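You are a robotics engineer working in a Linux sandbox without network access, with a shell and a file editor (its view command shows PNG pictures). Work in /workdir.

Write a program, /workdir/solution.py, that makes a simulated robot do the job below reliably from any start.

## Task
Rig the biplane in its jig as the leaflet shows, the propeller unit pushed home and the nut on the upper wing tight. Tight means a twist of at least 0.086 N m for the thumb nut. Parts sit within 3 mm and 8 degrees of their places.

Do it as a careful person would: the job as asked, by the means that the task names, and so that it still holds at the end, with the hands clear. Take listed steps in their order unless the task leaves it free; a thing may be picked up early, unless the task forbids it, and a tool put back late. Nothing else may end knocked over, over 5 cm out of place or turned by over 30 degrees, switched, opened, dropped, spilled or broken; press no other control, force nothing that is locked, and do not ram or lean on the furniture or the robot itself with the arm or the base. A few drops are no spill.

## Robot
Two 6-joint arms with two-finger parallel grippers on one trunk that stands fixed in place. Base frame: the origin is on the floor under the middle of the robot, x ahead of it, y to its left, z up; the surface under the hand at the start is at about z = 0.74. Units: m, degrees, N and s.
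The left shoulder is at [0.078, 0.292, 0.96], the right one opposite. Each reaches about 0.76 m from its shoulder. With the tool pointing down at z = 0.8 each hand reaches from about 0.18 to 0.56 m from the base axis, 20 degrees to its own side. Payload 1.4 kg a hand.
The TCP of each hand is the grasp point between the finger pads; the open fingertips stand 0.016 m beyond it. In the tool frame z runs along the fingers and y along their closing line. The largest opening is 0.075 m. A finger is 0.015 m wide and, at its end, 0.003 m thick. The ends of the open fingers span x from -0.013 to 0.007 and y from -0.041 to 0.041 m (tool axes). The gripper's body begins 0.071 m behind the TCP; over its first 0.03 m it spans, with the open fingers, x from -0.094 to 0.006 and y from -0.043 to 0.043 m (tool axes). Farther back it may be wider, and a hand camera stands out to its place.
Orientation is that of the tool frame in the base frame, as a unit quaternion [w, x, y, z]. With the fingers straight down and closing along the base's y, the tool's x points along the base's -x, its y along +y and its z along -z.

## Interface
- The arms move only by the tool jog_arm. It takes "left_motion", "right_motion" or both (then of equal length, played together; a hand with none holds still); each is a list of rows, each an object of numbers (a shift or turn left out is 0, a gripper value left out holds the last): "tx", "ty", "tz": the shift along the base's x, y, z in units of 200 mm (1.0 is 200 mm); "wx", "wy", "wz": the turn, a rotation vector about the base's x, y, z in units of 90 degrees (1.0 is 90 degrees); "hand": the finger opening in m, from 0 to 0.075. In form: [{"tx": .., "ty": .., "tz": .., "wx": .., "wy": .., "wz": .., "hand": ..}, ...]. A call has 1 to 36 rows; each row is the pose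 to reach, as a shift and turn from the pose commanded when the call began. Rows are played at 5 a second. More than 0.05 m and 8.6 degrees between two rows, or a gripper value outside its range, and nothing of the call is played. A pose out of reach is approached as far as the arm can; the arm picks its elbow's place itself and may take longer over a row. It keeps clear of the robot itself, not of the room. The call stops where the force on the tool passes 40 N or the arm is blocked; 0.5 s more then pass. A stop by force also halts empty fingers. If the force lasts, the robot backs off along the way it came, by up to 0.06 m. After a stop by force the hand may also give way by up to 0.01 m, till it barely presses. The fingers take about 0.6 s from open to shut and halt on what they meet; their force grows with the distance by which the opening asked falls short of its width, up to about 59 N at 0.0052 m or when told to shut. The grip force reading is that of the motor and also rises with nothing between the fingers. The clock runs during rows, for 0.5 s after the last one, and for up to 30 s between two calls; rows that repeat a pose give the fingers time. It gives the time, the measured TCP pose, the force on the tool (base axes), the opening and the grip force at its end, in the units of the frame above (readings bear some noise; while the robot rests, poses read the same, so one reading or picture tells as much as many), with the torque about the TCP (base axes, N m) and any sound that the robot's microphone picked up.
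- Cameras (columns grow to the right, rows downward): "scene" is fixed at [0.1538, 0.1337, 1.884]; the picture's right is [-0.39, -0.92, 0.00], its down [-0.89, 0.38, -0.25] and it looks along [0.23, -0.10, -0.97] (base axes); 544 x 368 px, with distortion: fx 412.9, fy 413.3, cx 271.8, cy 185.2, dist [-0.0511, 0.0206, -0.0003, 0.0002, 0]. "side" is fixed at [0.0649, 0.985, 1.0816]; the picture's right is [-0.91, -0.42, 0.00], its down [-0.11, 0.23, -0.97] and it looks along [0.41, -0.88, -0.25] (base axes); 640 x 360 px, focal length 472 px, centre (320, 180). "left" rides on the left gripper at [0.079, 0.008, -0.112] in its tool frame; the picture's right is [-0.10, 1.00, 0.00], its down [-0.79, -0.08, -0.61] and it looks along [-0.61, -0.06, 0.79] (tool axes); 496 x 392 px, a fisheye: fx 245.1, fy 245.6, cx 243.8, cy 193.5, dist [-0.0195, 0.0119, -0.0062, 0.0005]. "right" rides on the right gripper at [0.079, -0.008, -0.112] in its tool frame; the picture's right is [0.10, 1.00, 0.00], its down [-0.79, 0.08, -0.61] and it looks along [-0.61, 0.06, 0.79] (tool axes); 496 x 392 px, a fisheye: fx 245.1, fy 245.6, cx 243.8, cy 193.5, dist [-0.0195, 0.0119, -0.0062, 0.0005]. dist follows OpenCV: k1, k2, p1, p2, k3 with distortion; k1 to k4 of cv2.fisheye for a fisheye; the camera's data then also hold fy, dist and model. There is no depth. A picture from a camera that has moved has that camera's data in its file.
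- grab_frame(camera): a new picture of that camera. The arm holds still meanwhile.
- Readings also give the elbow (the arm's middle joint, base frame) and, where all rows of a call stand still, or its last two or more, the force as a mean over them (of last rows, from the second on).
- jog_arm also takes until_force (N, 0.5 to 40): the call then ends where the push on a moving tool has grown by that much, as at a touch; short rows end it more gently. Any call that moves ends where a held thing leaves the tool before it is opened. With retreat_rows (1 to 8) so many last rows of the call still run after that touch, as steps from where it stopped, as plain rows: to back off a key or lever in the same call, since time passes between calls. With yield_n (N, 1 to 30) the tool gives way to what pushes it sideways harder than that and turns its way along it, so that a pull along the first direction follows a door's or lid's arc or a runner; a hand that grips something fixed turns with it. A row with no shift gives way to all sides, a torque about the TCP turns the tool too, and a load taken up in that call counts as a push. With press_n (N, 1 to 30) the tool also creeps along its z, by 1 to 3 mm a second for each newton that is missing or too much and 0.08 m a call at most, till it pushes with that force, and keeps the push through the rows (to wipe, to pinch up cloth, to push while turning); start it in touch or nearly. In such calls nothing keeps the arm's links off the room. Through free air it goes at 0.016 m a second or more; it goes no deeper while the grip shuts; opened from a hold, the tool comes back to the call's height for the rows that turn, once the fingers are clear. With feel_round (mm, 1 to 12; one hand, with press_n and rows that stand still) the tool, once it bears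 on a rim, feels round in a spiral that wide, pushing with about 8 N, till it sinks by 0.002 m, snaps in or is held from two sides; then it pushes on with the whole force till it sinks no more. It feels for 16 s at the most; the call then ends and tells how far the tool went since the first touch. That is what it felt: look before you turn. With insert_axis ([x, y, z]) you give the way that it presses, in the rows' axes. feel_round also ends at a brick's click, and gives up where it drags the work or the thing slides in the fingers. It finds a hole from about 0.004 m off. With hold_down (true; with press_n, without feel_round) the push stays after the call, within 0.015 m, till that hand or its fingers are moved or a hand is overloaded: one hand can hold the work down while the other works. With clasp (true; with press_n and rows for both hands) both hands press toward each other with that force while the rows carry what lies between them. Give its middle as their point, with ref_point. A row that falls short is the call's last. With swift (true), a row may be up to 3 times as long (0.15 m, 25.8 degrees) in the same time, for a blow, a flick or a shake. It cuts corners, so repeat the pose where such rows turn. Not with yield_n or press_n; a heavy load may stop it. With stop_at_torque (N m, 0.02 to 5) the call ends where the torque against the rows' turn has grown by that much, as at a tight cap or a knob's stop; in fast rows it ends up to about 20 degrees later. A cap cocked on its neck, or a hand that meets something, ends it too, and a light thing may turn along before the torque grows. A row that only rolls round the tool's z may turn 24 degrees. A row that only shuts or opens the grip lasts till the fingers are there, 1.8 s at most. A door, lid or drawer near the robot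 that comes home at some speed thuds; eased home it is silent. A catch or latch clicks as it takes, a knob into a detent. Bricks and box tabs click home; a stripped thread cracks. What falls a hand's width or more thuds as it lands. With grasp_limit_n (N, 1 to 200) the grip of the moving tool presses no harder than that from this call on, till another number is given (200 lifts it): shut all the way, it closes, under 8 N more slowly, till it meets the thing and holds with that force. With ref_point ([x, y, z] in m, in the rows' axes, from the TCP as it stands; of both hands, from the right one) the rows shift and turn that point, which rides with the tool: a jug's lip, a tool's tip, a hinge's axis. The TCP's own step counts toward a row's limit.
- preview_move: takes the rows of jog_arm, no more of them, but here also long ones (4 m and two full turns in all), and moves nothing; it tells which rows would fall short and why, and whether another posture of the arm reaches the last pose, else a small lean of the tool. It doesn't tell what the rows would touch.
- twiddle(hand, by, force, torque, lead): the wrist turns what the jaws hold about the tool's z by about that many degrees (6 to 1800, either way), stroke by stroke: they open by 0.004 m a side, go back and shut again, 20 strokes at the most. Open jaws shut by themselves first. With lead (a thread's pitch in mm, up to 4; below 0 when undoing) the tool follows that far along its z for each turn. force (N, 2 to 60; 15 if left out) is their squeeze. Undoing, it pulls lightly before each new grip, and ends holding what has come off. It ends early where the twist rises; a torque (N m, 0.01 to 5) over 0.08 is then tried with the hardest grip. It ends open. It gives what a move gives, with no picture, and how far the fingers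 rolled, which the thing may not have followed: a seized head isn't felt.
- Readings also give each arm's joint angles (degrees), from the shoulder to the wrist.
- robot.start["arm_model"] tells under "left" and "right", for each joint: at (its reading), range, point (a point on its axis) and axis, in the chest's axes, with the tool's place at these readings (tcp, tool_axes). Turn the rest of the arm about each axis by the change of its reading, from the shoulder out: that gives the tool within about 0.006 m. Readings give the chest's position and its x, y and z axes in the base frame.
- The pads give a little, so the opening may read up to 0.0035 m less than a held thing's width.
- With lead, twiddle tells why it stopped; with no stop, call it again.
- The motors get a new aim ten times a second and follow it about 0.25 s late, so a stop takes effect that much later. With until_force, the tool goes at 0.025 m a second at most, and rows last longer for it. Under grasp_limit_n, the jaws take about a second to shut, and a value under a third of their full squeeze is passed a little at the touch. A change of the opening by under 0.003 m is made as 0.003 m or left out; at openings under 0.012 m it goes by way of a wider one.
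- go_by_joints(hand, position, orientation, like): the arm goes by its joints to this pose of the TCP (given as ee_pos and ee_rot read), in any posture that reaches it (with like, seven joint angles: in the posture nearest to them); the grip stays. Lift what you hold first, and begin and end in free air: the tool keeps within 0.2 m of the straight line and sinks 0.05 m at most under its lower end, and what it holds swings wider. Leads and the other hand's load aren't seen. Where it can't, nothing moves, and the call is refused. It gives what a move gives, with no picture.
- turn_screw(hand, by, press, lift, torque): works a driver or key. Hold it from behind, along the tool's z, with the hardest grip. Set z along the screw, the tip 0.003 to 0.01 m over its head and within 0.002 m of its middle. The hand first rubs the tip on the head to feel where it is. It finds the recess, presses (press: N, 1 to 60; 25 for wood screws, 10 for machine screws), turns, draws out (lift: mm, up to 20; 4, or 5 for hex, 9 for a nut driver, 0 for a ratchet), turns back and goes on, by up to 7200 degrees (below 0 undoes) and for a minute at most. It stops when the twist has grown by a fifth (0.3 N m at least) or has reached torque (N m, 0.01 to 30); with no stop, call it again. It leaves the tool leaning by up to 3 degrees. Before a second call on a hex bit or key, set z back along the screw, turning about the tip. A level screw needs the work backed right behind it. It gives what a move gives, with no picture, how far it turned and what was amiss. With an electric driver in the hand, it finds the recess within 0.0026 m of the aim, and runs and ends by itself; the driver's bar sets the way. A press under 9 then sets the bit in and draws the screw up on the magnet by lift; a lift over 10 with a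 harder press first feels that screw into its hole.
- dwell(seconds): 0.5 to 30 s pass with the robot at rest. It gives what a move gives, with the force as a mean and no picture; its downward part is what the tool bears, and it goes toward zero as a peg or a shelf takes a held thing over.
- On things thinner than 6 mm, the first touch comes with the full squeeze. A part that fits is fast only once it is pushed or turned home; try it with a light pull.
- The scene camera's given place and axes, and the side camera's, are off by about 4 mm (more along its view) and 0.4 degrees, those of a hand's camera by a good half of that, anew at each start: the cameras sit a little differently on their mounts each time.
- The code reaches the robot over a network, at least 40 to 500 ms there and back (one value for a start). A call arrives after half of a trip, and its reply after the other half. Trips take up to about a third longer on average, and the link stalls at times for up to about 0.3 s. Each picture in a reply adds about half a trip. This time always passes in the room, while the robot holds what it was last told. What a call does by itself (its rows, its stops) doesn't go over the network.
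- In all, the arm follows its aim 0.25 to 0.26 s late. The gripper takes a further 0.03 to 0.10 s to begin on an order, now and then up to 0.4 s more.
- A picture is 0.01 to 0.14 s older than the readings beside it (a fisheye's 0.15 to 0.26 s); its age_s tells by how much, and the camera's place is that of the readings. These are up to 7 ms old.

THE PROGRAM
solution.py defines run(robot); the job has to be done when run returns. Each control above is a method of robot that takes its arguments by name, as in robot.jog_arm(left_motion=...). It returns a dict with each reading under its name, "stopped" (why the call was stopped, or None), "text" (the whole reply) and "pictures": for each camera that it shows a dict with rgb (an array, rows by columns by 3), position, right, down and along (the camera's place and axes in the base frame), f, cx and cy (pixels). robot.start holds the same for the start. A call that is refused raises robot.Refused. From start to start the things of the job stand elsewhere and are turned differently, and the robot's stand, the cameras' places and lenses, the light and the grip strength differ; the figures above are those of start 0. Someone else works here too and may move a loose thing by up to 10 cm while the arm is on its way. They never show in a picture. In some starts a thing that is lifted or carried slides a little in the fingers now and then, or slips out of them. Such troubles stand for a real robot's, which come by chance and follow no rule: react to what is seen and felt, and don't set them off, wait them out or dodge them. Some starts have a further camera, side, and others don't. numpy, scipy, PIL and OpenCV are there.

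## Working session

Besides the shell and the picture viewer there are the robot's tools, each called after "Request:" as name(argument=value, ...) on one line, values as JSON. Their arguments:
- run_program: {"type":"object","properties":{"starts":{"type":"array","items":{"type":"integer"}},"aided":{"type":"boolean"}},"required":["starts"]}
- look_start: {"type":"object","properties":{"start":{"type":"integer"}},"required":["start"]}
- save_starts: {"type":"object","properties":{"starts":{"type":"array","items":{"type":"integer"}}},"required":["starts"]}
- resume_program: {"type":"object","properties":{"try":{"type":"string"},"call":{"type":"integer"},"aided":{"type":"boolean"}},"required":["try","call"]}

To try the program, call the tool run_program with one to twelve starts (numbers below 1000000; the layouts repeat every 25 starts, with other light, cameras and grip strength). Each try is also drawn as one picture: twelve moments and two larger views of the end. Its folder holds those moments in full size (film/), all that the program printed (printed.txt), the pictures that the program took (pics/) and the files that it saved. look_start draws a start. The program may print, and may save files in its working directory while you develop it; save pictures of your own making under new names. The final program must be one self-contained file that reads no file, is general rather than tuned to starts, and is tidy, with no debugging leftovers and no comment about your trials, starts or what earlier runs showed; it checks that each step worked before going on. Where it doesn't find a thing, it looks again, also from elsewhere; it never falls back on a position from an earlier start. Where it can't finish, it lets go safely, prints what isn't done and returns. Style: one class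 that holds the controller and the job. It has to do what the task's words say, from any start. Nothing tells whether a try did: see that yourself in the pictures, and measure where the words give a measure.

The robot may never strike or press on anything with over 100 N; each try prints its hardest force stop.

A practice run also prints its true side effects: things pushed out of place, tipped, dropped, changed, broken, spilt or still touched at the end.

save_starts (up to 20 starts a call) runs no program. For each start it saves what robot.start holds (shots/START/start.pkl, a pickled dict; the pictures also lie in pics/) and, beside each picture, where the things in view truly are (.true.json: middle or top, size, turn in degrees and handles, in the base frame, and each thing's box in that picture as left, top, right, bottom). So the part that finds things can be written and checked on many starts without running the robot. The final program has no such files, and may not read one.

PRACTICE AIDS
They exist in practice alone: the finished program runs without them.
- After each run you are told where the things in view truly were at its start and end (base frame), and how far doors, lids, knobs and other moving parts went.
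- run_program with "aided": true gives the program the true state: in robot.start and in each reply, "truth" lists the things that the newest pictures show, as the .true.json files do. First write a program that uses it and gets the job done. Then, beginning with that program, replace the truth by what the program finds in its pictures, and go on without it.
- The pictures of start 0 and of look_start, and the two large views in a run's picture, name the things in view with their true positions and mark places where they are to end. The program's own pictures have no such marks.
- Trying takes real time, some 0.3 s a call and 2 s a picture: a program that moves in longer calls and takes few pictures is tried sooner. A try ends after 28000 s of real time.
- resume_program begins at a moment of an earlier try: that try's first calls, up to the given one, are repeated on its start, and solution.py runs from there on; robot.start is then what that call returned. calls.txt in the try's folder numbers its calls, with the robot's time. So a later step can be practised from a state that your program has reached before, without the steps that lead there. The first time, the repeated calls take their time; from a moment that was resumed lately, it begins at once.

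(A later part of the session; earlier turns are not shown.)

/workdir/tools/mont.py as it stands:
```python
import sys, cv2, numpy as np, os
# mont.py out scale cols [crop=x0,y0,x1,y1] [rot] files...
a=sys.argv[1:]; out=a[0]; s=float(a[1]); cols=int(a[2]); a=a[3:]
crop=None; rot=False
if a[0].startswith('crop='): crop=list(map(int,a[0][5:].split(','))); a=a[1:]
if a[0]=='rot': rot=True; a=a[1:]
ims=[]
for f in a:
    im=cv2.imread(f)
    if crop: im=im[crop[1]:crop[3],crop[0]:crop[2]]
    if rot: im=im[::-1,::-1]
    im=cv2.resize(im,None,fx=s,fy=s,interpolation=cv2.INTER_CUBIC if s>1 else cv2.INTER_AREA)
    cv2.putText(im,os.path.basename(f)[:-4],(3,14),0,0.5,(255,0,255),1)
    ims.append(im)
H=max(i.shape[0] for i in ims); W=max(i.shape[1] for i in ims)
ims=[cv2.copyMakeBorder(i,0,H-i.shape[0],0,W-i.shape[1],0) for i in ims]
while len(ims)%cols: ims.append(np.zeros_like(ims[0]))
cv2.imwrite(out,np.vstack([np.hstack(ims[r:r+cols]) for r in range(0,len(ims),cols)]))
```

View /workdir/v/a.png

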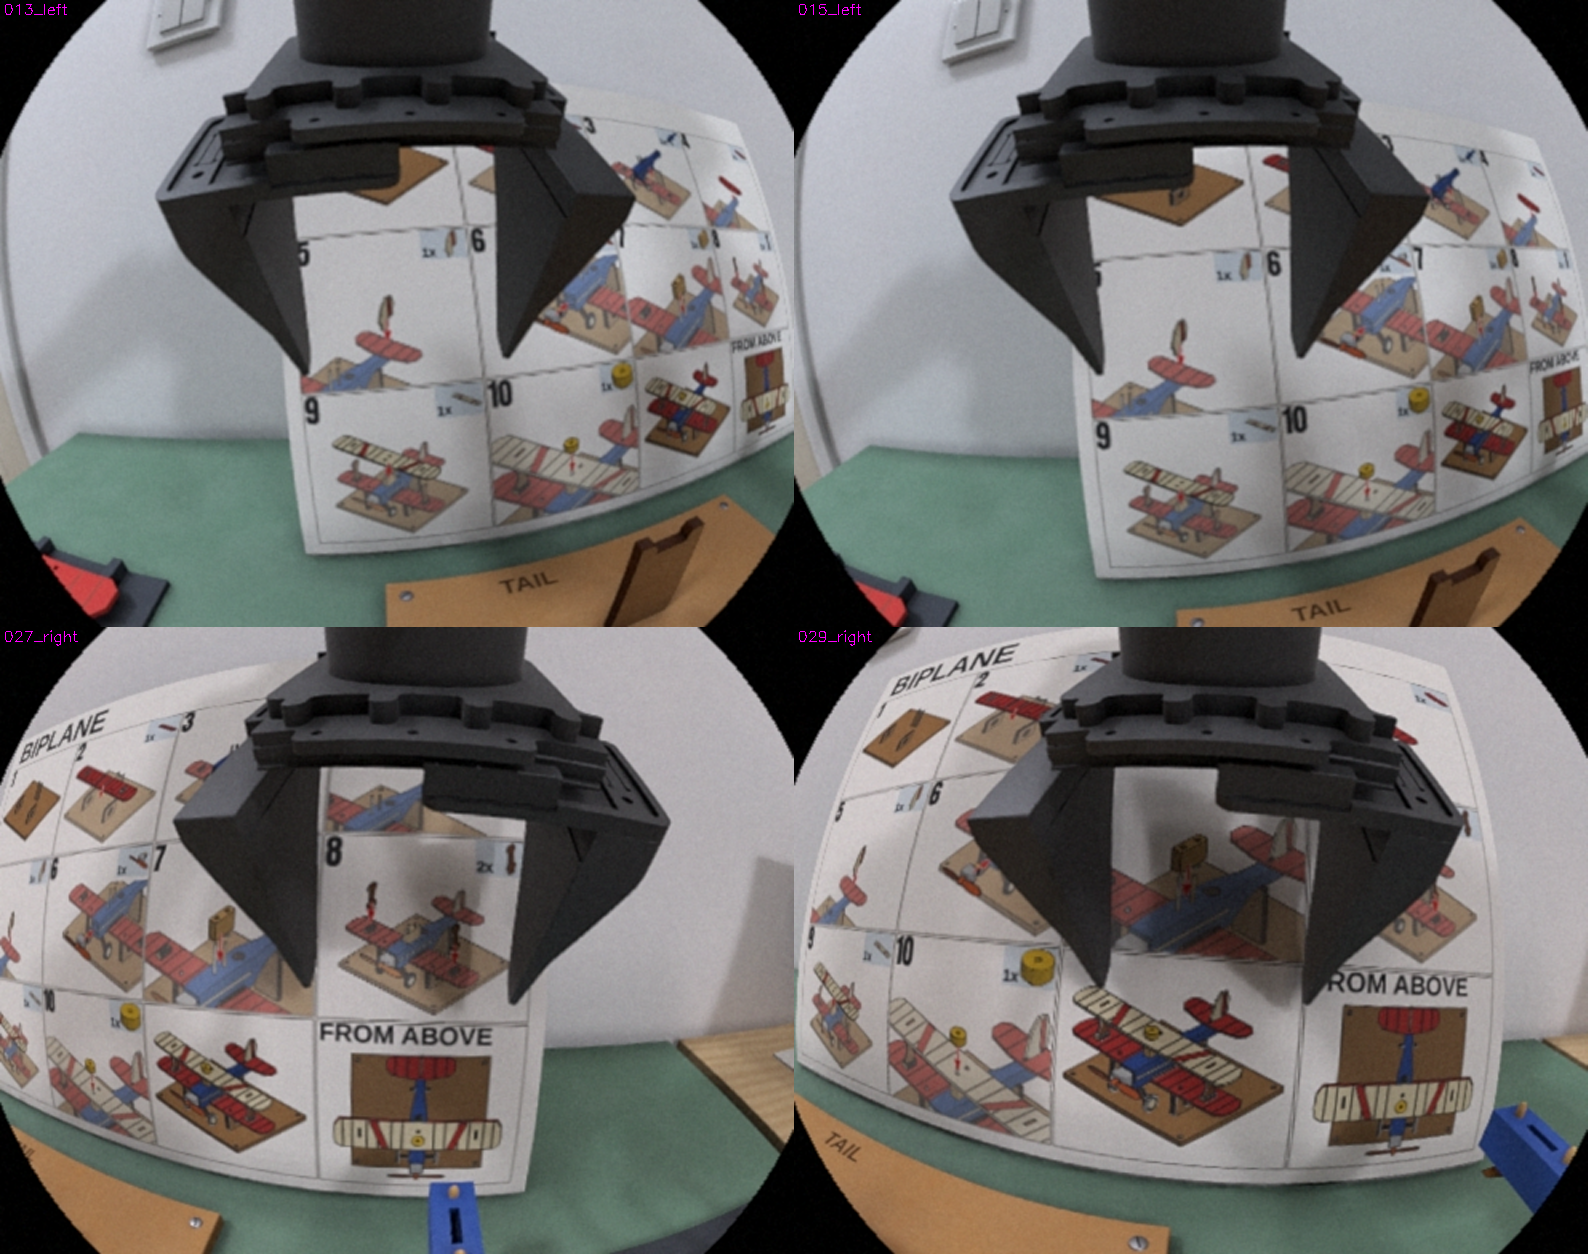

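```bash
cd /workdir
mkdir -p lib; cat > lib/kin.py <<'E'
import numpy as np
from scipy.spatial.transform import Rotation as Rot
def rv(w):
    w=np.asarray(w,float); t=np.linalg.norm(w)
    if t<1e-12: return np.eye(3)
    k=w/t; K=np.array([[0,-k[2],k[1]],[k[2],0,-k[0]],[-k[1],k[0],0]])
    return np.eye(3)+np.sin(t)*K+(1-np.cos(t))*K@K
def lg(R): return Rot.from_matrix(R).as_rotvec()
def Rx(a): return rv([np.radians(a),0,0])
def Ry(a): return rv([0,np.radians(a),0])
def Rz(a): return rv([0,0,np.radians(a)])
def T(R=None,p=(0,0,0)):
    M=np.eye(4)
    if R is not None: M[:3,:3]=R
    M[:3,3]=p; return M
def inv(M): return T(M[:3,:3].T,-M[:3,:3].T@M[:3,3])
def q2R(q): return Rot.from_quat([q[1],q[2],q[3],q[0]]).as_matrix()
DOWN=np.diag([-1.,1,-1])
class Arm:
    def __init__(s,start,h):
        m=start['arm_model'][h]; k=[0,1,3,4,5,6]
        s.at=np.radians(np.array(m['at'])[k]); s.rng=np.radians(np.array(m['range'])[k])
        c=np.array(start['chest position'])
        s.pt=np.array(m['point'])[k]+c; s.ax=np.array(m['axis'])[k]; s.ax/=np.linalg.norm(s.ax,axis=1)[:,None]
        s.T0=T(Rot.from_matrix(np.array(m['tool_axes']).T).as_matrix(),np.array(m['tcp'])+c)
    def fk(s,q,full=False):
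        M=np.eye(4); P=[];A=[]
        for i in range(6):
            P.append(M[:3,:3]@s.pt[i]+M[:3,3]); A.append(M[:3,:3]@s.ax[i])
            R=rv(s.ax[i]*(q[i]-s.at[i])); M=M@T(R,s.pt[i]-R@s.pt[i])
        M=M@s.T0
        if not full: return M
        P=np.array(P);A=np.array(A)
        return M,np.vstack([np.cross(A,M[:3,3]-P).T,A.T]),P,A
    def ik(s,G,q=None,margin=0.03):
        q=s.at.copy() if q is None else np.array(q)
        for it in range(60):
            M,J,_,_=s.fk(q,True)
            e=np.r_[G[:3,3]-M[:3,3],lg(G[:3,:3]@M[:3,:3].T)*0.2]; J[3:]*=0.2
            if np.linalg.norm(e)<2e-4: return q,True
            d=np.linalg.solve(J.T@J+1e-5*np.eye(6),J.T@e); d*=min(1,0.4/np.abs(d).max())
            q=np.clip(q+d,s.rng[:,0]+margin,s.rng[:,1]-margin)
        return q,False
E
python3 - <<'E'
import sys; sys.path.insert(0,'lib')
from kin import *
import pickle
np.set_printoptions(precision=4,suppress=True,linewidth=150)
s=pickle.load(open('shots/0/start.pkl','rb'))
for h in ('left','right'):
    a=Arm(s,h)
    print(a.T0, s[h+'_ee_pos'], q2R(s[h+'_ee_rot']))
    M,J,P,A=a.fk(np.radians([0,0,90,0,90,0]),True); print(P,A,M)
    for i in (1,2,9,16):
        t=pickle.load(open(f'shots/{i}/start.pkl','rb'))
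        q=np.radians(np.array(t[h+'_joint angles'])[[0,1,3,4,5,6]])
        M=a.fk(q); print(M[:3,3]-t[h+'_ee_pos'], np.degrees(lg(M[:3,:3]@q2R(t[h+'_ee_rot']).T)))
a=Arm(s,'left')
for yaw in (0,90,-90):
  for pitch in (0,15,30):
    print('yaw',yaw,'pitch',pitch)
    for z in (0.76,0.82,0.9,1.0):
        row=[]
        for x in np.arange(0.2,0.85,0.025):
            q,ok=a.ik(T(Ry(-pitch)@Rz(yaw)@DOWN,[x,0.3,z]))
            if ok: row.append(x)
        print('   z',z,np.round(row[:1],3),np.round(row[-1:],3))
E
```

```text
[[-0.9998  0.0124  0.0174  0.2791]
 [ 0.0127  0.9998  0.0131  0.1904]
 [-0.0173  0.0134 -0.9998  1.0223]
 [ 0.      0.      0.      1.    ]] [0.279, 0.1903, 1.0224] [[-0.9998  0.0119  0.0181]
 [ 0.0121  0.9998  0.0139]
 [-0.0179  0.0141 -0.9997]]
[[0.06   0.3001 0.919 ]
 [0.08   0.3    0.9599]
 [0.08   0.3001 1.2239]
 [0.3251 0.3001 1.2839]
 [0.3991 0.3001 1.3233]
 [0.4344 0.3001 1.2839]] [[ 0.      0.     -1.    ]
 [-0.      1.      0.    ]
 [-0.      1.      0.    ]
 [-0.      1.      0.    ]
 [ 0.      0.      1.    ]
 [-1.      0.0001  0.    ]] [[-0.      0.      1.      0.5654]
 [-0.0001  1.     -0.      0.3001]
 [-1.     -0.0001 -0.      1.2399]
 [ 0.      0.      0.      1.    ]]
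[-0.0002 -0.0001 -0.0003] [ 0.0198 -0.0118 -0.0989]
[-0.0002  0.      0.0001] [-0.0277 -0.0402  0.0006]
[0.0004 0.     0.0002] [-0.0538 -0.0776 -0.0111]
[0.0002 0.     0.0001] [-0.0256 -0.1205  0.0163]
[[-0.9993  0.0168 -0.0322  0.2851]
 [ 0.0169  0.9998 -0.0048 -0.4212]
 [ 0.0321 -0.0054 -0.9995  0.9769]
 [ 0.      0.      0.      1.    ]] [0.285, -0.4213, 0.977] [[-0.9993  0.0179 -0.032 ]
 [ 0.0181  0.9998 -0.0037]
 [ 0.032  -0.0043 -0.9995]]
[[ 0.06   -0.2999  0.919 ]
 [ 0.08   -0.2999  0.9599]
 [ 0.08   -0.2999  1.2239]
 [ 0.325  -0.2999  1.2839]
 [ 0.399  -0.2999  1.3235]
 [ 0.4343 -0.2999  1.2839]] [[ 0.      0.      1.    ]
 [-0.0001  1.      0.    ]
 [-0.0001  1.      0.    ]
 [-0.0001  1.     -0.    ]
 [ 0.0001  0.     -1.    ]
 [ 1.      0.0001  0.0001]] [[ 0.0001 -0.0001  1.      0.5653]
 [ 0.0001  1.      0.0001 -0.2999]
 [-1.      0.0001  0.0001  1.2399]
 [ 0.      0.      0.      1.    ]]
[0.0001 0.     0.0001] [-0.0031  0.0094 -0.1212]
[0.0004 0.0002 0.0001] [-0.0327 -0.0904  0.0048]
[ 0.0001 -0.0002  0.0001] [-0.084  -0.1435  0.0302]
[-0.0005  0.0004  0.0002] [ 0.0039  0.0213 -0.0675]
yaw 0 pitch 0
   z 0.76 [0.2] [0.55]
   z 0.82 [0.2] [0.525]
   z 0.9 [0.2] [0.5]
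   z 1.0 [0.2] [0.4]
yaw 0 pitch 15
   z 0.76 [0.2] [0.6]
   z 0.82 [0.2] [0.6]
   z 0.9 [0.2] [0.575]
   z 1.0 [0.2] [0.5]
yaw 0 pitch 30
   z 0.76 [0.25] [0.675]
   z 0.82 [0.2] [0.65]
   z 0.9 [0.2] [0.625]
   z 1.0 [0.2] [0.6]
yaw 90 pitch 0
   z 0.76 [0.2] [0.575]
   z 0.82 [0.2] [0.575]
   z 0.9 [0.2] [0.55]
   z 1.0 [0.225] [0.425]
yaw 90 pitch 15
   z 0.76 [0.225] [0.65]
   z 0.82 [0.2] [0.625]
   z 0.9 [0.2] [0.625]
   z 1.0 [0.2] [0.55]
yaw 90 pitch 30
   z 0.76 [0.3] [0.7]
   z 0.82 [0.275] [0.7]
   z 0.9 [0.2] [0.675]
   z 1.0 [0.2] [0.65]
yaw -90 pitch 0
   z 0.76 [0.2] [0.575]
   z 0.82 [0.2] [0.575]
   z 0.9 [0.2] [0.55]
   z 1.0 [0.225] [0.425]
yaw -90 pitch 15
   z 0.76 [0.225] [0.65]
   z 0.82 [0.2] [0.625]
   z 0.9 [0.2] [0.625]
   z 1.0 [0.2] [0.55]
yaw -90 pitch 30
   z 0.76 [0.3] [0.7]
   z 0.82 [0.275] [0.7]
   z 0.9 [0.2] [0.675]
   z 1.0 [0.2] [0.65]
```

```bash
cd /workdir; cat > lib/dev.py <<'E'
import numpy as np, pickle, time
from kin import *
CAM={'left':T(Rot.from_matrix(np.array([[-0.10,1,0],[-0.79,-0.08,-0.61],[-0.61,-0.06,0.79]]).T).as_matrix(),[0.079,0.008,-0.112]),
     'right':T(Rot.from_matrix(np.array([[0.10,1,0],[-0.79,0.08,-0.61],[-0.61,0.06,0.79]]).T).as_matrix(),[0.079,-0.008,-0.112])}
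GP=np.array([[0,0.04,0.016],[0,-0.04,0.016],[-0.094,0.075,-0.065],[-0.094,-0.075,-0.065],[0.006,0.075,-0.065],[0.006,-0.075,-0.065],[0.1,0,-0.1],[-0.05,0.055,-0.025],[-0.05,-0.055,-0.025]])
class Dev:
    def __init__(s,r):
        s.r=r; s.last=r.start; s.arm={h:Arm(r.start,h) for h in CAM}; s.cmd={h:s.pose(h) for h in CAM}; s.log=[]; s.frames=[]
    def pose(s,h): return T(q2R(s.last[h+'_ee_rot']),s.last[h+'_ee_pos'])
    def q(s,h): return np.radians(np.array(s.last[h+'_joint angles'])[[0,1,3,4,5,6]])
    def rows(s,h,Gs,hand=None,step=0.03,ang=7,hold=0):
        C=s.cmd[h]; A=C; rows=[]
        for G in Gs:
            d=G[:3,3]-A[:3,3]; w=lg(G[:3,:3]@A[:3,:3].T)
            n=int(max(np.linalg.norm(d)/step,np.degrees(np.linalg.norm(w))/ang))+1
            for i in range(1,n+1):
                rows.append(T(rv(w*i/n)@A[:3,:3],A[:3,3]+d*i/n))
            A=G
        return rows+[A]*hold
    def play(s,h,Ms,hand=None,**kw):
        while Ms:
            C=s.cmd[h]; rows=[]
            for M in Ms[:36]:
                row=dict(zip(('tx','ty','tz','wx','wy','wz'),map(float,np.r_[(M[:3,3]-C[:3,3])/0.2,lg(M[:3,:3]@C[:3,:3].T)/(np.pi/2)])))
                if hand is not None: row['hand']=hand
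                rows.append(row)
            s.last=s.r.jog_arm(**{h+'_motion':rows},**kw); s.cmd[h]=Ms[:36][-1]; Ms=Ms[36:]
            s.log.append((h,s.cmd[h],{k:v for k,v in s.last.items() if k not in('pictures','truth')}))
            if s.last['stopped']: print('stopped',s.last['stopped']); break
        e=s.pose(h)[:3,3]-s.cmd[h][:3,3]
        if np.linalg.norm(e)>0.02: print('FAR',e,s.last['text'])
    def go(s,h,*Gs,hand=None,step=0.03,ang=7,hold=0,**kw):
        s.play(h,s.rows(h,Gs,step=step,ang=ang,hold=hold),hand,**kw)
    def goj(s,h,G,hand=None):
        a=s.arm[h]; q0,_=a.ik(s.cmd[h],s.q(h)); q1,ok=a.ik(G,q0)
        n=int(np.abs(q1-q0).max()/0.08)+1
        s.go(h,*([a.fk(q0+(q1-q0)*i/n) for i in range(1,n)]+[G]),hand=hand,step=0.048,ang=8.4)
    def grab(s,c,tag=''):
        g=s.r.grab_frame(camera=c); p=dict(g['pictures'][c]); p['cam']=c; p['tag']=tag; p['truth']=g.get('truth')
        p['read']={k:v for k,v in s.last.items() if k not in('pictures','truth','text')}; p['cmd']=dict(s.cmd)
        s.frames.append(p); return p
    def save(s): pickle.dump(dict(log=s.log,frames=s.frames,start={k:v for k,v in s.r.start.items()}),open('data.pkl','wb'))
    def viewpose(s,h,P,d,yaw,pitch,zmin,up=12):
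        # camera looks at P from distance d; pitch>0 tips the fingers away from the camera side
        best=None
        for lean in range(0,50,5):
            b=s.arm[h].pt[0]; az=np.arctan2(P[1]-b[1],P[0]-b[0])
            R=rv(-np.radians(lean)*np.array([-np.sin(az),np.cos(az),0]))@Rz(yaw)@Ry(-pitch)@DOWN
            ray=R@CAM[h][:3,:3]@np.array([0,-np.sin(np.radians(up)),np.cos(np.radians(up))])
            for dd in np.arange(d,d+0.2,0.01):
                G=T(R,np.array(P)-ray*dd-R@CAM[h][:3,3])
                if (GP@R.T+G[:3,3])[:,2].min()>zmin: break
            else: continue
            q,ok=s.arm[h].ik(G,margin=0.06)
            if ok: return G
    def survey(s,h,P,d,zmin,views,tag,zsafe=0.9):
        for yaw,pitch in views:
            G=s.viewpose(h,P,d,yaw,pitch,zmin)
            if G is None: print('no view',tag,yaw,pitch); continue
            a=s.arm[h]; q0,_=a.ik(s.cmd[h],s.q(h)); q1,_=a.ik(G,q0)
            n=int(np.abs(q1-q0).max()/0.1)+1; Ms=[]
            for i in range(1,n):
                M=a.fk(q0+(q1-q0)*i/n); low=(GP@M[:3,:3].T+M[:3,3])[:,2].min()
                M[2,3]+=max(0,zmin-low); Ms.append(M)
            s.go(h,*Ms,G,step=0.048,ang=8.4,hand=0.075,hold=1); s.grab(h,tag)
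E
cat > solution.py <<'E'
import sys; sys.path.insert(0,'/workdir/lib')
from dev import *
def run(robot):
    d=Dev(robot); tr={t['name']:t for t in robot.start['truth']}
    x,y=tr['lower wing']['centre'][:2]
    d.goj('right',T(DOWN,[0.25,-0.45,0.98])); d.goj('left',T(DOWN,[0.25,0.4,0.98])); d.grab('scene')
    V=[(0,-15),(0,10),(0,35),(-45,15),(-90,-15),(-90,20),(-125,10),(45,15),(90,-15),(90,20)]
    d.survey('left',[x,y,0.76],0.2,0.80,V,'lw')
    d.survey('left',[x,y-0.09,0.76],0.15,0.79,[(90,10),(0,-15),(0,25),(-90,10)],'lw2')
    d.survey('left',[x+0.082,y,0.76],0.17,0.79,[(-90,-15),(0,-15),(90,-15)],'uw')
    d.survey('left',[x+0.162,y,0.76],0.14,0.785,[(90,-15),(0,-15),(0,15),(-90,-15)],'tp')
    d.goj('left',T(DOWN,[0.35,0.2,0.95]))
    d.survey('left',[x+0.09,y-0.33,0.77],0.22,0.86,[(0,-15),(0,20),(-45,15),(-90,0),(-90,25),(-135,10),(45,10)],'jig')
    d.survey('left',[x+0.06,y-0.33,0.78],0.15,0.83,[(0,0),(0,30),(-90,30),(-45,30)],'jig2')
    d.goj('left',T(DOWN,[0.25,0.4,0.98]))
    d.survey('right',[x+0.09,y-0.33,0.77],0.22,0.86,[(0,0),(45,15),(90,20),(135,10)],'jig')
    f=tr['fuselage']['centre']
    d.survey('right',f,0.18,0.87,[(135,15),(90,-15),(90,25),(45,20),(0,-15),(0,10),(0,35),(-45,20),(-90,10)],'fus')
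    d.survey('right',[x+0.142,y-0.67,0.78],0.14,0.83,[(-90,25),(-45,25),(0,-15),(0,30),(45,25),(90,25)],'tray')
    d.survey('right',tr['propeller unit']['centre'],0.14,0.82,[(90,20),(45,25),(0,-15),(0,30),(-45,25),(-90,20)],'prop')
    d.goj('right',T(DOWN,[0.3,-0.25,0.92]))
    d.survey('right',tr['thumb nut']['centre'],0.13,0.78,[(0,-20),(0,10),(45,10)],'nut')
    d.survey('right',tr['wing pylon']['centre'],0.13,0.80,[(45,10),(0,-20),(0,10),(90,10)],'pylon')
    d.save()
E
```

```text
(no output)
```

Request:
run_program(starts=[1], aided=true)

```text
start 1: the program ran to its end; ended at 226 s after 131 calls; force stops 0; side effects: none; picture: runs/005_start1/film.png
truly, at the start (base frame, m): lower wing middle [0.345, 0.32, 0.76], turned -90.0 degrees; upper wing middle [0.427, 0.32, 0.757], turned -90.0 degrees; tailplane middle [0.507, 0.32, 0.756], turned -90.0 degrees; fuselage middle [0.453, -0.168, 0.778], turned 18.0 degrees; wing strut middle [0.487, -0.314, 0.775], turned -90.0 degrees; wing strut middle [0.487, -0.35, 0.775], turned -90.0 degrees; wing pylon middle [0.313, -0.015, 0.751], turned -170.0 degrees; tail fin middle [0.492, -0.386, 0.77], turned -90.0 degrees; propeller unit middle [0.41, -0.349, 0.756], turned -91.0 degrees; thumb nut middle [0.309, -0.103, 0.746], turned 10.0 degrees; biplane leaflet middle [0.656, -0.033, 0.885], turned -91.0 degrees
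truly, at the end (base frame, m): lower wing middle [0.345, 0.32, 0.76], turned -90.0 degrees; upper wing middle [0.425, 0.32, 0.757], turned -89.0 degrees; tailplane middle [0.507, 0.32, 0.756], turned -90.0 degrees; fuselage middle [0.453, -0.168, 0.778], turned 18.0 degrees; wing strut middle [0.487, -0.314, 0.775], turned -90.0 degrees; wing strut middle [0.487, -0.35, 0.775], turned -90.0 degrees; wing pylon middle [0.313, -0.015, 0.751], turned -170.0 degrees; tail fin middle [0.492, -0.386, 0.77], turned -90.0 degrees; propeller unit middle [0.41, -0.349, 0.756], turned -91.0 degrees; thumb nut middle [0.309, -0.103, 0.746], turned 10.0 degrees; biplane leaflet middle [0.656, -0.033, 0.885], turned -91.0 degrees
truly, parts that move: mailing box lid flap turns from 90 (shut) to 0 (open) degrees: 0 at the start, 0 to 0 on the way, 0 at the end; mailing box lid turns from 90 (shut) to 0 (open) degrees: 0 at the start, 0 to 0 on the way, 0 at the end; mailing box left lid wing turns from 90 (shut) to 0 (open) degrees: 0 at the start, 0 to 0 on the way, 0 at the end; mailing box right lid wing turns from 90 (shut) to 0 (open) degrees: 0 at the start, 0 to 0 on the way, 0 at the end; mailing box back wall turns from 90 (shut) to 0 (open) degrees: -0 at the start, -0 to -0 on the way, -0 at the end; mailing box right back ear turns from 90 (shut) to 0 (open) degrees: 0 at the start, 0 to 0 on the way, 0 at the end; mailing box left back ear turns from 90 (shut) to 0 (open) degrees: 0 at the start, 0 to 0 on the way, 0 at the end; mailing box right side turns from 90 (shut) to 0 (open) degrees: 0 at the start, 0 to 0 on the way, 0 at the end
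-0.002]
left_wrist_force: [-4.4, 1.0, -0.8]
left_torque: [0.11, 0.04, 0.03]
left_gripper_width: 0.0751
left_finger_force: 0.1
left_joint angles: [14.6, 29.3, 0.0, 91.3, 56.3, 90.7, 19.1]
left_elbow: [0.204, 0.2619, 1.19]
right_ee_pos: [0.249, -0.4482, 0.9787]
right_ee_rot: [-0.006, 0.004, 1.0, 0.006]
right_wrist_force: [1.4, -0.3, 0.7]
right_torque: [-0.02, 0.02, -0.04]
right_gripper_width: 0.0751
right_finger_force: 0.0
right_joint angles: [-32.6, 1.8, 0.0, 103.2, 76.0, 89.8, -32.1]
right_elbow: [0.0842, -0.315, 1.2241]
left joints allow a turn about the tool's z of: [140.0, -100.0]
chest position: [0.0, -0.0001, 0.9601]
chest axes: [[1.0, 0.0, 0.0], [0.0, 1.0, 0.0], [0.0, 0.0, 1.0]]
FAR [0.00564986 0.15133574 0.02009271] clock: 120.9
left_ee_pos: [0.3714, 0.1825, 0.8669]
left_ee_rot: [0.024, -0.407, 0.913, 0.009]
left_wrist_force: [5.6, -1.5, -0.2]
left_torque: [0.05, 0.1, -0.05]
left_gripper_width: 0.0751
left_finger_force: 0.1
left_joint angles: [15.2, 20.6, 0.0, 106.0, 52.0, 92.5, 63.1]
left_elbow: [0.169, 0.2699, 1.2069]
right_ee_pos: [0.249, -0.4483, 0.9787]
right_ee_rot: [-0.006, 0.004, 1.0, 0.006]
right_wrist_force: [0.9, -1.2, -0.7]
right_torque: [0.03, 0.01, -0.04]
right_gripper_width: 0.0751
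right_finger_force: 0.0
right_joint angles: [-32.6, 1.8, 0.0, 103.2, 76.0, 89.8, -32.1]
right_elbow: [0.0842, -0.315, 1.2241]
left joints allow a turn about the tool's z of: [190.0, -50.0]
chest position: [0.0, -0.0001, 0.9601]
chest axes: [[1.0, 0.0, 0.0], [0.0, 1.0, 0.0], [0.0, 0.0, 1.0]]
FAR [ 0.1027  0.0724 -0.0192] clock: 124.0
left_ee_pos: [0.3527, 0.4724, 0.9608]
left_ee_rot: [-0.04, -0.641, 0.751, 0.152]
left_wrist_force: [-7.2, -3.7, -3.0]
left_torque: [-0.02, -0.12, 0.06]
left_gripper_width: 0.0751
left_finger_force: 0.0
left_joint angles: [-28.4, 29.1, 0.0, 73.0, 86.2, 106.1, 53.7]
left_elbow: [0.1899, 0.3709, 1.1908]
left hand out of reach, approached as far as the arm can: row 10 (row 10: joint 4 at its end (1 is at the shoulder); short by 0.011 m and 2.0 degrees)
right_ee_pos: [0.249, -0.4482, 0.9787]
right_ee_rot: [-0.006, 0.004, 1.0, 0.006]
right_wrist_force: [0.6, -1.8, 0.3]
right_torque: [0.04, 0.01, -0.05]
right_gripper_width: 0.0751
right_finger_force: 0.0
right_joint angles: [-32.6, 1.8, 0.0, 103.2, 75.9, 89.8, -32.1]
right_elbow: [0.0842, -0.315, 1.2241]
left joints allow a turn about the tool's z of: [20.0, -60.0]
chest position: [0.0, -0.0001, 0.9601]
chest axes: [[1.0, 0.0, 0.0], [0.0, 1.0, 0.0], [0.0, 0.0, 1.0]]
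no view fus 135 15
```

```bash
cd /workdir/runs/005_start1; grep -n -E "out of reach|no view|stopped|FAR" printed.txt | cut -c1-220 | head -8; python3 - <<'E'
import pickle,cv2,numpy as np
d=pickle.load(open('data.pkl','rb'))
for i,f in enumerate(d['frames']): cv2.imwrite(f'f{i:02d}.png',f['rgb'][...,::-1])
print([(i,f['tag']) for i,f in enumerate(d['frames'])])
E
python3 /workdir/tools/mont.py /workdir/v/a.png 0.4 9 rot f0[1-9].png f[1-9]*.png
```

```text
1:no view lw -125 10
2:FAR [-0.02628965  0.10089212 -0.00400873] clock: 102.0
11:left hand out of reach, approached as far as the arm can: row 12 (row 12: joint 6 at its end (1 is at the shoulder); short by 0.005 m and 8.0 degrees)
23:FAR [-0.04068205  0.15519665  0.01943864] clock: 111.3
32:left hand out of reach, approached as far as the arm can: row 1 (row 1: joint 6 at its end (1 is at the shoulder); short by 0.004 m and 4.0 degrees)
44:FAR [0.00566137 0.15284631 0.02009271] clock: 112.6
53:left hand out of reach, approached as far as the arm can: row 1 (row 1: joint 6 at its end (1 is at the shoulder); short by 0.003 m and 2.0 degrees)
65:FAR [0.00114631 0.14973863 0.02799271] clock: 117.5
[(0, ''), (1, 'lw'), (2, 'lw'), (3, 'lw'), (4, 'lw'), (5, 'lw'), (6, 'lw'), (7, 'lw'), (8, 'lw'), (9, 'lw'), (10, 'lw2'), (11, 'lw2'), (12, 'lw2'), (13, 'lw2'), (14, 'uw'), (15, 'uw'), (16, 'uw'), (17, 'tp'), (18, 'tp'), (19, 'tp'), (20, 'tp'), (21, 'jig'), (22, 'jig'), (23, 'jig'), (24, 'jig'), (25, 'jig'), (26, 'jig'), (27, 'jig'), (28, 'jig2'), (29, 'jig2'), (30, 'jig2'), (31, 'jig2'), (32, 'jig'), (33, 'jig'), (34, 'jig'), (35, 'jig'), (36, 'fus'), (37, 'fus'), (38, 'fus'), (39, 'fus'), (40, 'fus'), (41, 'fus'), (42, 'fus'), (43, 'fus'), (44, 'tray'), (45, 'tray'), (46, 'tray'), (47, 'tray'), (48, 'tray'), (49, 'tray'), (50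, 'prop'), (51, 'prop'), (52, 'prop'), (53, 'prop'), (54, 'prop'), (55, 'prop'), (56, 'nut'), (57, 'nut'), (58, 'nut'), (59, 'pylon'), (60, 'pylon'), (61, 'pylon'), (62, 'pylon')]
```

View /workdir/v/a.png

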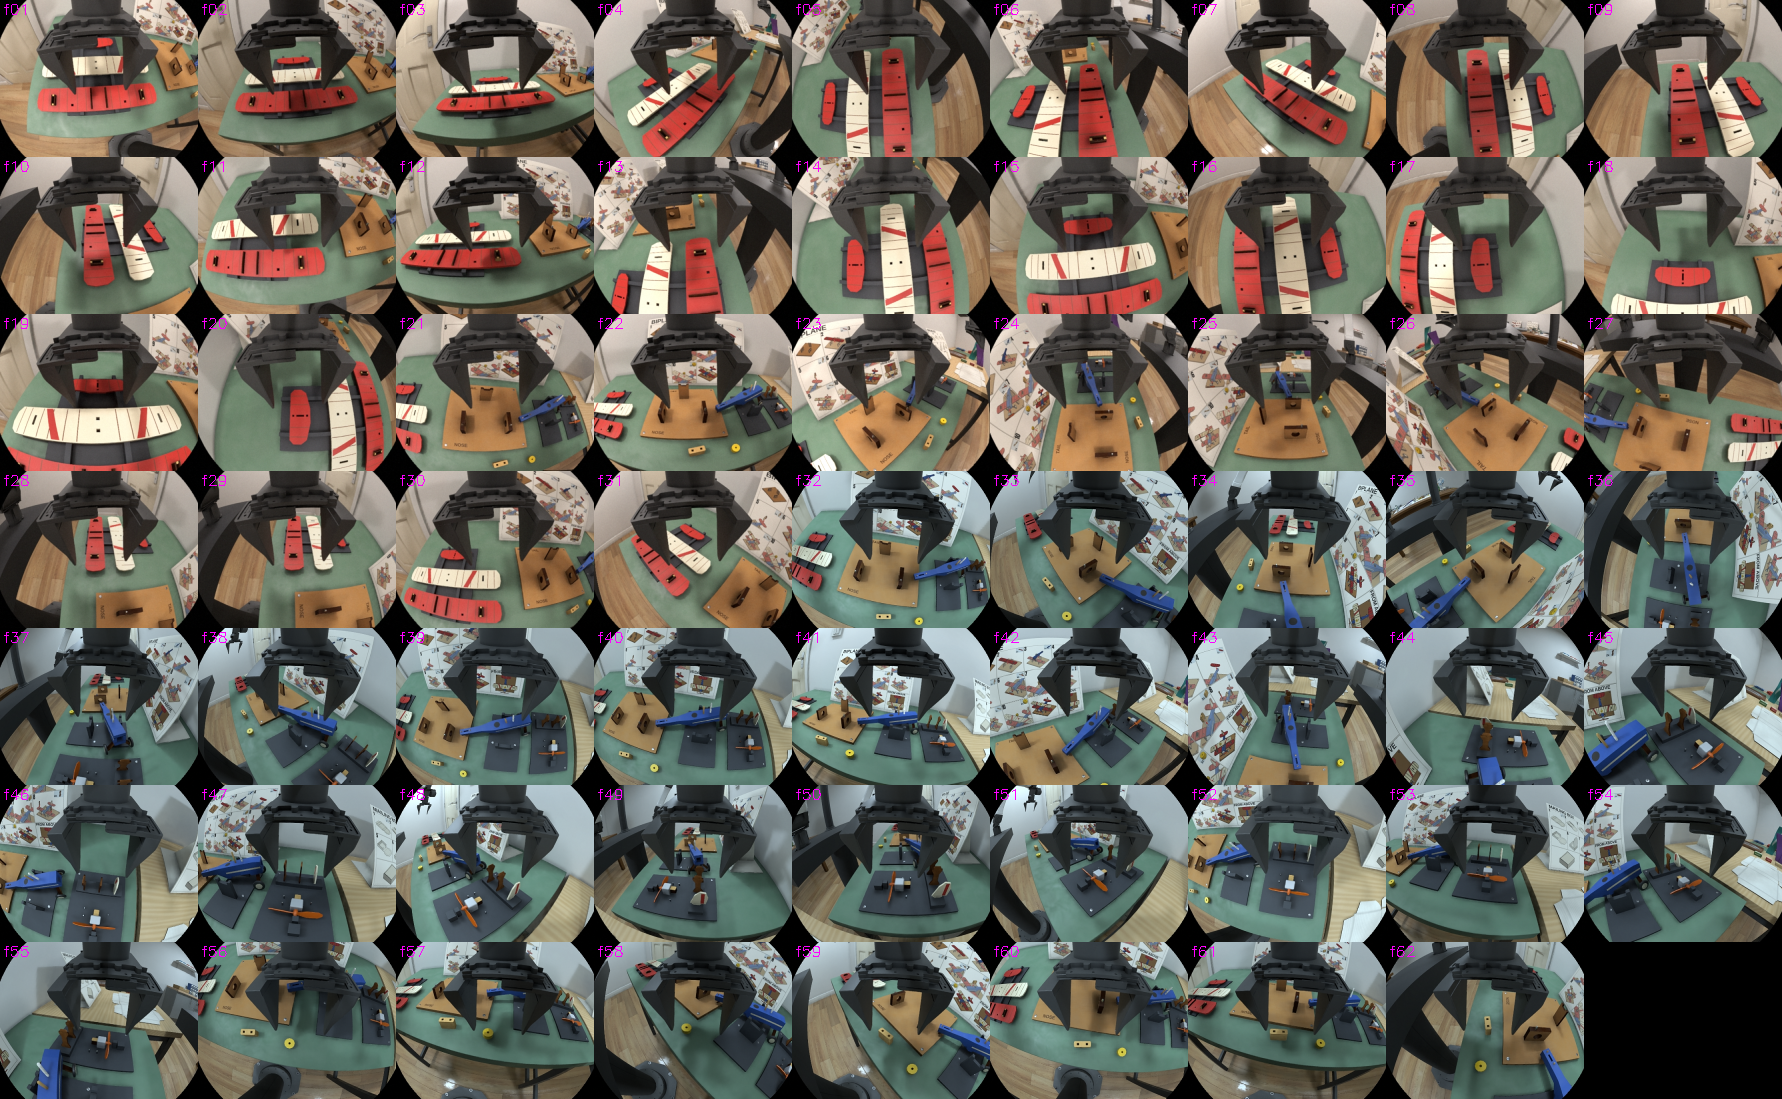

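```bash
cd /workdir; cat > tools/zoom.py <<'E'
import sys, cv2, numpy as np, pickle
sys.path.insert(0,'/workdir/lib')
# zoom.py run out size cols idx:cx,cy,half ...   (cx,cy in ROTATED picture px)
run,out,size,cols=sys.argv[1],sys.argv[2],int(sys.argv[3]),int(sys.argv[4])
d=pickle.load(open(f'/workdir/runs/{run}/data.pkl','rb')); ims=[]
for a in sys.argv[5:]:
    i,r=a.split(':'); cx,cy,h=map(int,r.split(','))
    im=d['frames'][int(i)]['rgb'][::-1,::-1,::-1]
    im=cv2.copyMakeBorder(im,200,200,200,200,0)[200+cy-h:200+cy+h,200+cx-h:200+cx+h]
    im=np.clip((im/max(np.percentile(im,99.5),1))**0.7*255,0,255).astype(np.uint8)
    im=cv2.resize(im,(size,size),interpolation=cv2.INTER_CUBIC); cv2.putText(im,i,(3,14),0,0.5,(255,0,255),1); ims.append(im)
while len(ims)%cols: ims.append(np.zeros_like(ims[0]))
cv2.imwrite(out,np.vstack([np.hstack(ims[r:r+cols]) for r in range(0,len(ims),cols)]))
E
python3 tools/zoom.py 005_start1 v/a.png 500 3 44:260,310,80 45:120,270,110 49:300,250,70 48:170,290,80 47:260,210,70 43:250,230,110
python3 tools/zoom.py 005_start1 v/b.png 500 3 22:240,240,100 25:270,260,90 12:300,260,70 10:245,270,70 61:290,250,75 18:245,300,80
```

```text
(no output)
```

View /workdir/v/a.png

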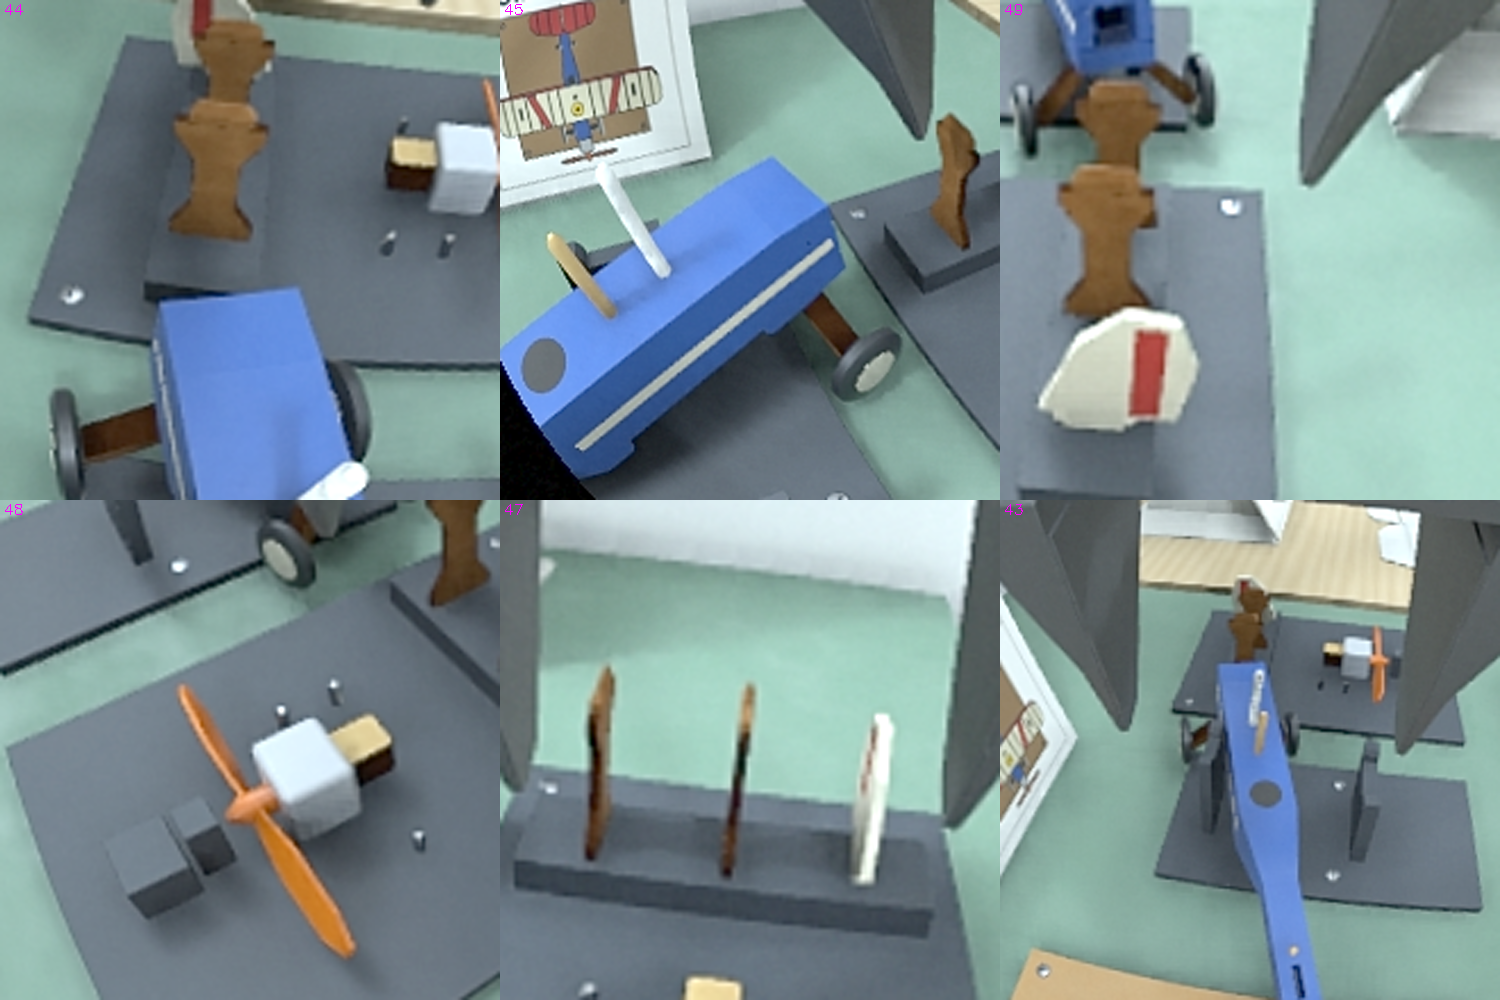

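View /workdir/v/b.png

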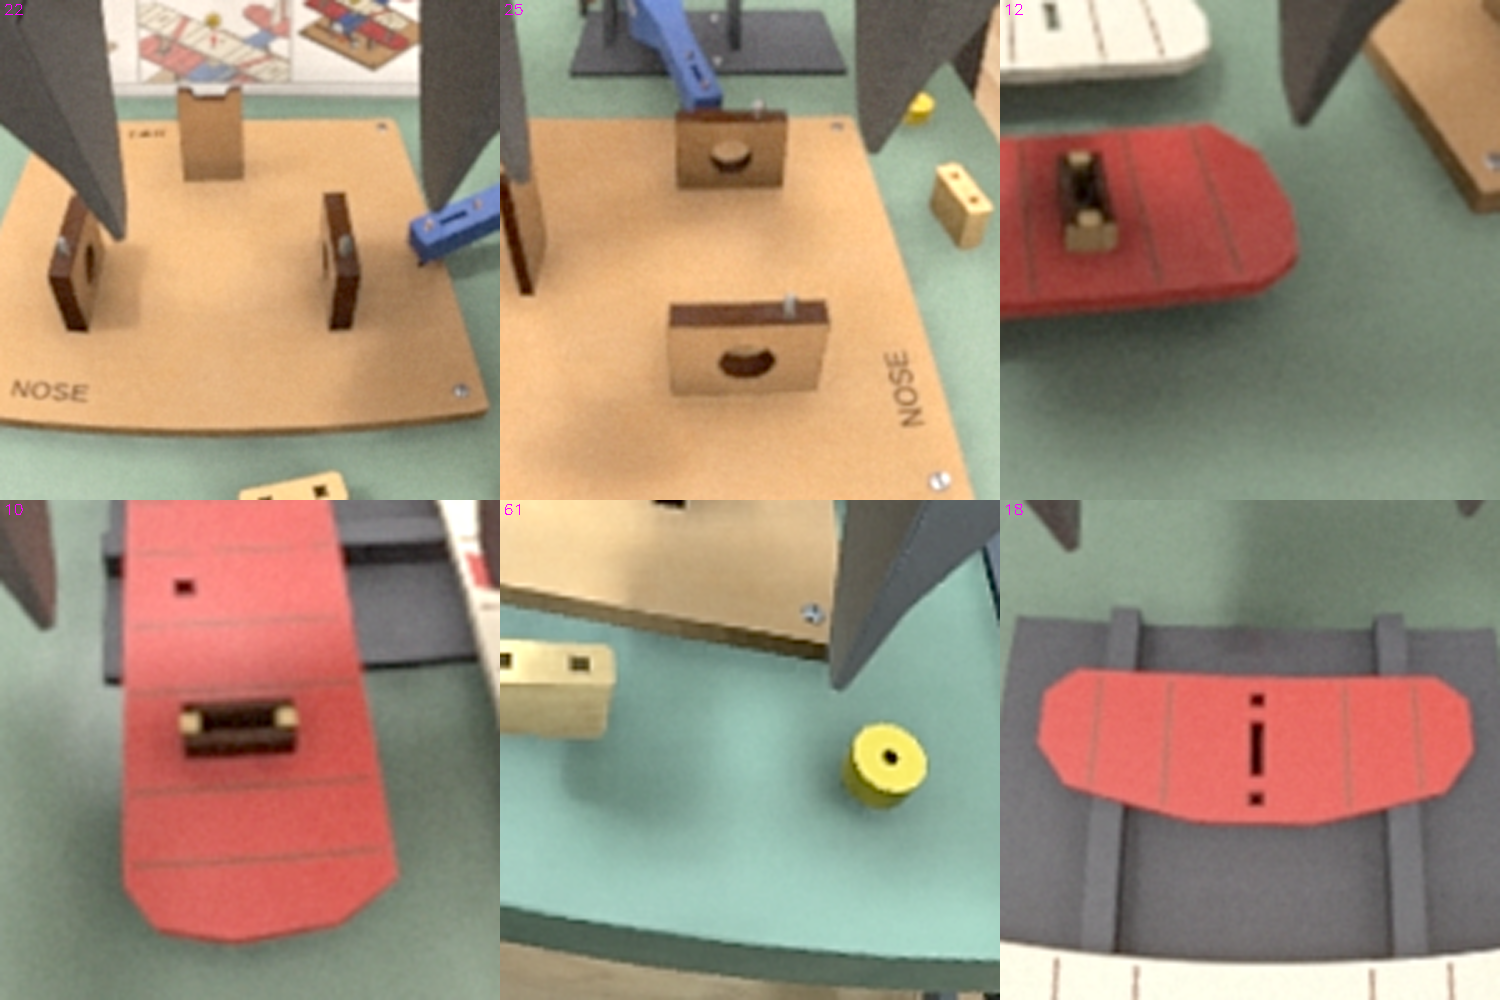

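```bash
cd /workdir
cat > lib/cam.py <<'E'
import numpy as np, cv2
from kin import *
class Lens:
    def __init__(s,p):
        s.f=np.array([p['f'],p.get('fy',p['f'])]); s.c=np.array([p['cx'],p['cy']]); s.fish=p.get('model')=='fisheye'
        s.k=np.array(p.get('dist',np.zeros(5)),float); s.h,s.w=p['rgb'].shape[:2]
    def project(s,X):
        k=s.k
        if s.fish:
            r=np.hypot(X[...,0],X[...,1])+1e-12; t=np.arctan2(r,X[...,2]); u=np.minimum(t*t,2.2)
            m=X[...,:2]*(t*(1+u*(k[0]+u*(k[1]+u*(k[2]+u*k[3]))))/r)[...,None]
        else:
            m=X[...,:2]/np.maximum(X[...,2:],1e-3); x,y=m[...,0],m[...,1]; u=np.minimum(x*x+y*y,1.5)
            m=m*(1+u*(k[0]+u*(k[1]+u*k[4])))[...,None]+np.stack([2*k[2]*x*y+k[3]*(u+2*x*x),k[2]*(u+2*y*y)+2*k[3]*x*y],-1)
        return m*s.f+s.c
    def rays(s,uv):
        m=(np.asarray(uv,float)-s.c)/s.f; k=s.k
        if s.fish:
            r=np.hypot(m[...,0],m[...,1])+1e-12; t=r.copy()
            for _ in range(4): u=t*t; t=r/(1+u*(k[0]+u*(k[1]+u*(k[2]+u*k[3]))))
            return np.concatenate([m*(np.sin(t)/r)[...,None],np.cos(t)[...,None]],-1)
        X=np.concatenate([m,np.ones_like(m[...,:1])],-1)
        for _ in range(4): X[...,:2]+=(uv-s.project(X))/s.f
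        return X/np.linalg.norm(X,axis=-1,keepdims=True)
def campose(p): return T(Rot.from_matrix(np.array([p['right'],p['down'],p['along']]).T).as_matrix(),p['position'])
def ap(M,X): return np.asarray(X)@M[:3,:3].T+M[:3,3]
def rectify(rgb,lens,C,O,u,v,ur,vr,ppm,grid=10,gamma=0.75):
    """plane O+a*u+b*v (a,b mm); picture x=a, picture y=-b"""
    a=np.arange(ur[0],ur[1],1/ppm); b=np.arange(vr[1],vr[0],-1/ppm)
    X=np.array(O)+a[None,:,None]*np.array(u)/1000+b[:,None,None]*np.array(v)/1000
    uv=lens.project(ap(inv(C),X)).astype(np.float32)
    im=cv2.remap(rgb[...,::-1].copy(),uv[...,0],uv[...,1],cv2.INTER_CUBIC)
    im=np.clip((im/max(np.percentile(im,99.5),1))**gamma*255,0,255).astype(np.uint8)
    ov=im.copy()
    for g in np.arange(np.ceil(ur[0]/grid)*grid,ur[1],grid):
        x=int(round((g-ur[0])*ppm)); cv2.line(ov,(x,0),(x,9999),(255,255,0),1)
    for g in np.arange(np.ceil(vr[0]/grid)*grid,vr[1],grid):
        y=int(round((vr[1]-g)*ppm)); cv2.line(ov,(0,y),(9999,y),(255,255,0),1)
    im=cv2.addWeighted(im,0.75,ov,0.25,0)
    for g in np.arange(np.ceil(ur[0]/grid)*grid,ur[1],grid): cv2.putText(im,'%g'%g,(int((g-ur[0])*ppm)+1,10),0,0.35,(255,0,255),1)
    for g in np.arange(np.ceil(vr[0]/grid)*grid,vr[1],grid): cv2.putText(im,'%g'%g,(0,int((vr[1]-g)*ppm)-1),0,0.35,(255,0,255),1)
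    return im
def tile(ims,cols):
    H=max(i.shape[0] for i in ims); W=max(i.shape[1] for i in ims)
    ims=[cv2.copyMakeBorder(i,0,H-i.shape[0]+2,0,W-i.shape[1]+2,0) for i in ims]
    while len(ims)%cols: ims.append(np.zeros_like(ims[0]))
    return np.vstack([np.hstack(ims[r:r+cols]) for r in range(0,len(ims),cols)])
E
python3 - <<'E'
import sys; sys.path.insert(0,'lib')
from cam import *
import pickle
d=pickle.load(open('runs/005_start1/data.pkl','rb')); p=d['frames'][0]
ims=[rectify(p['rgb'],Lens(p),campose(p),[0.345,0.32,0.745],[0,-1,0],[1,0,0],(-320,850),(-130,430),1.3,50)]
p=pickle.load(open('shots/16/start.pkl','rb'))['pictures']['scene']
ims+=[rectify(p['rgb'],Lens(p),campose(p),[0.445,0.27,0.745],[0,-1,0],[1,0,0],(-320,850),(-130,430),1.3,50)]
cv2.imwrite('v/a.png',tile(ims,1))
E
```

```text
(no output)
```

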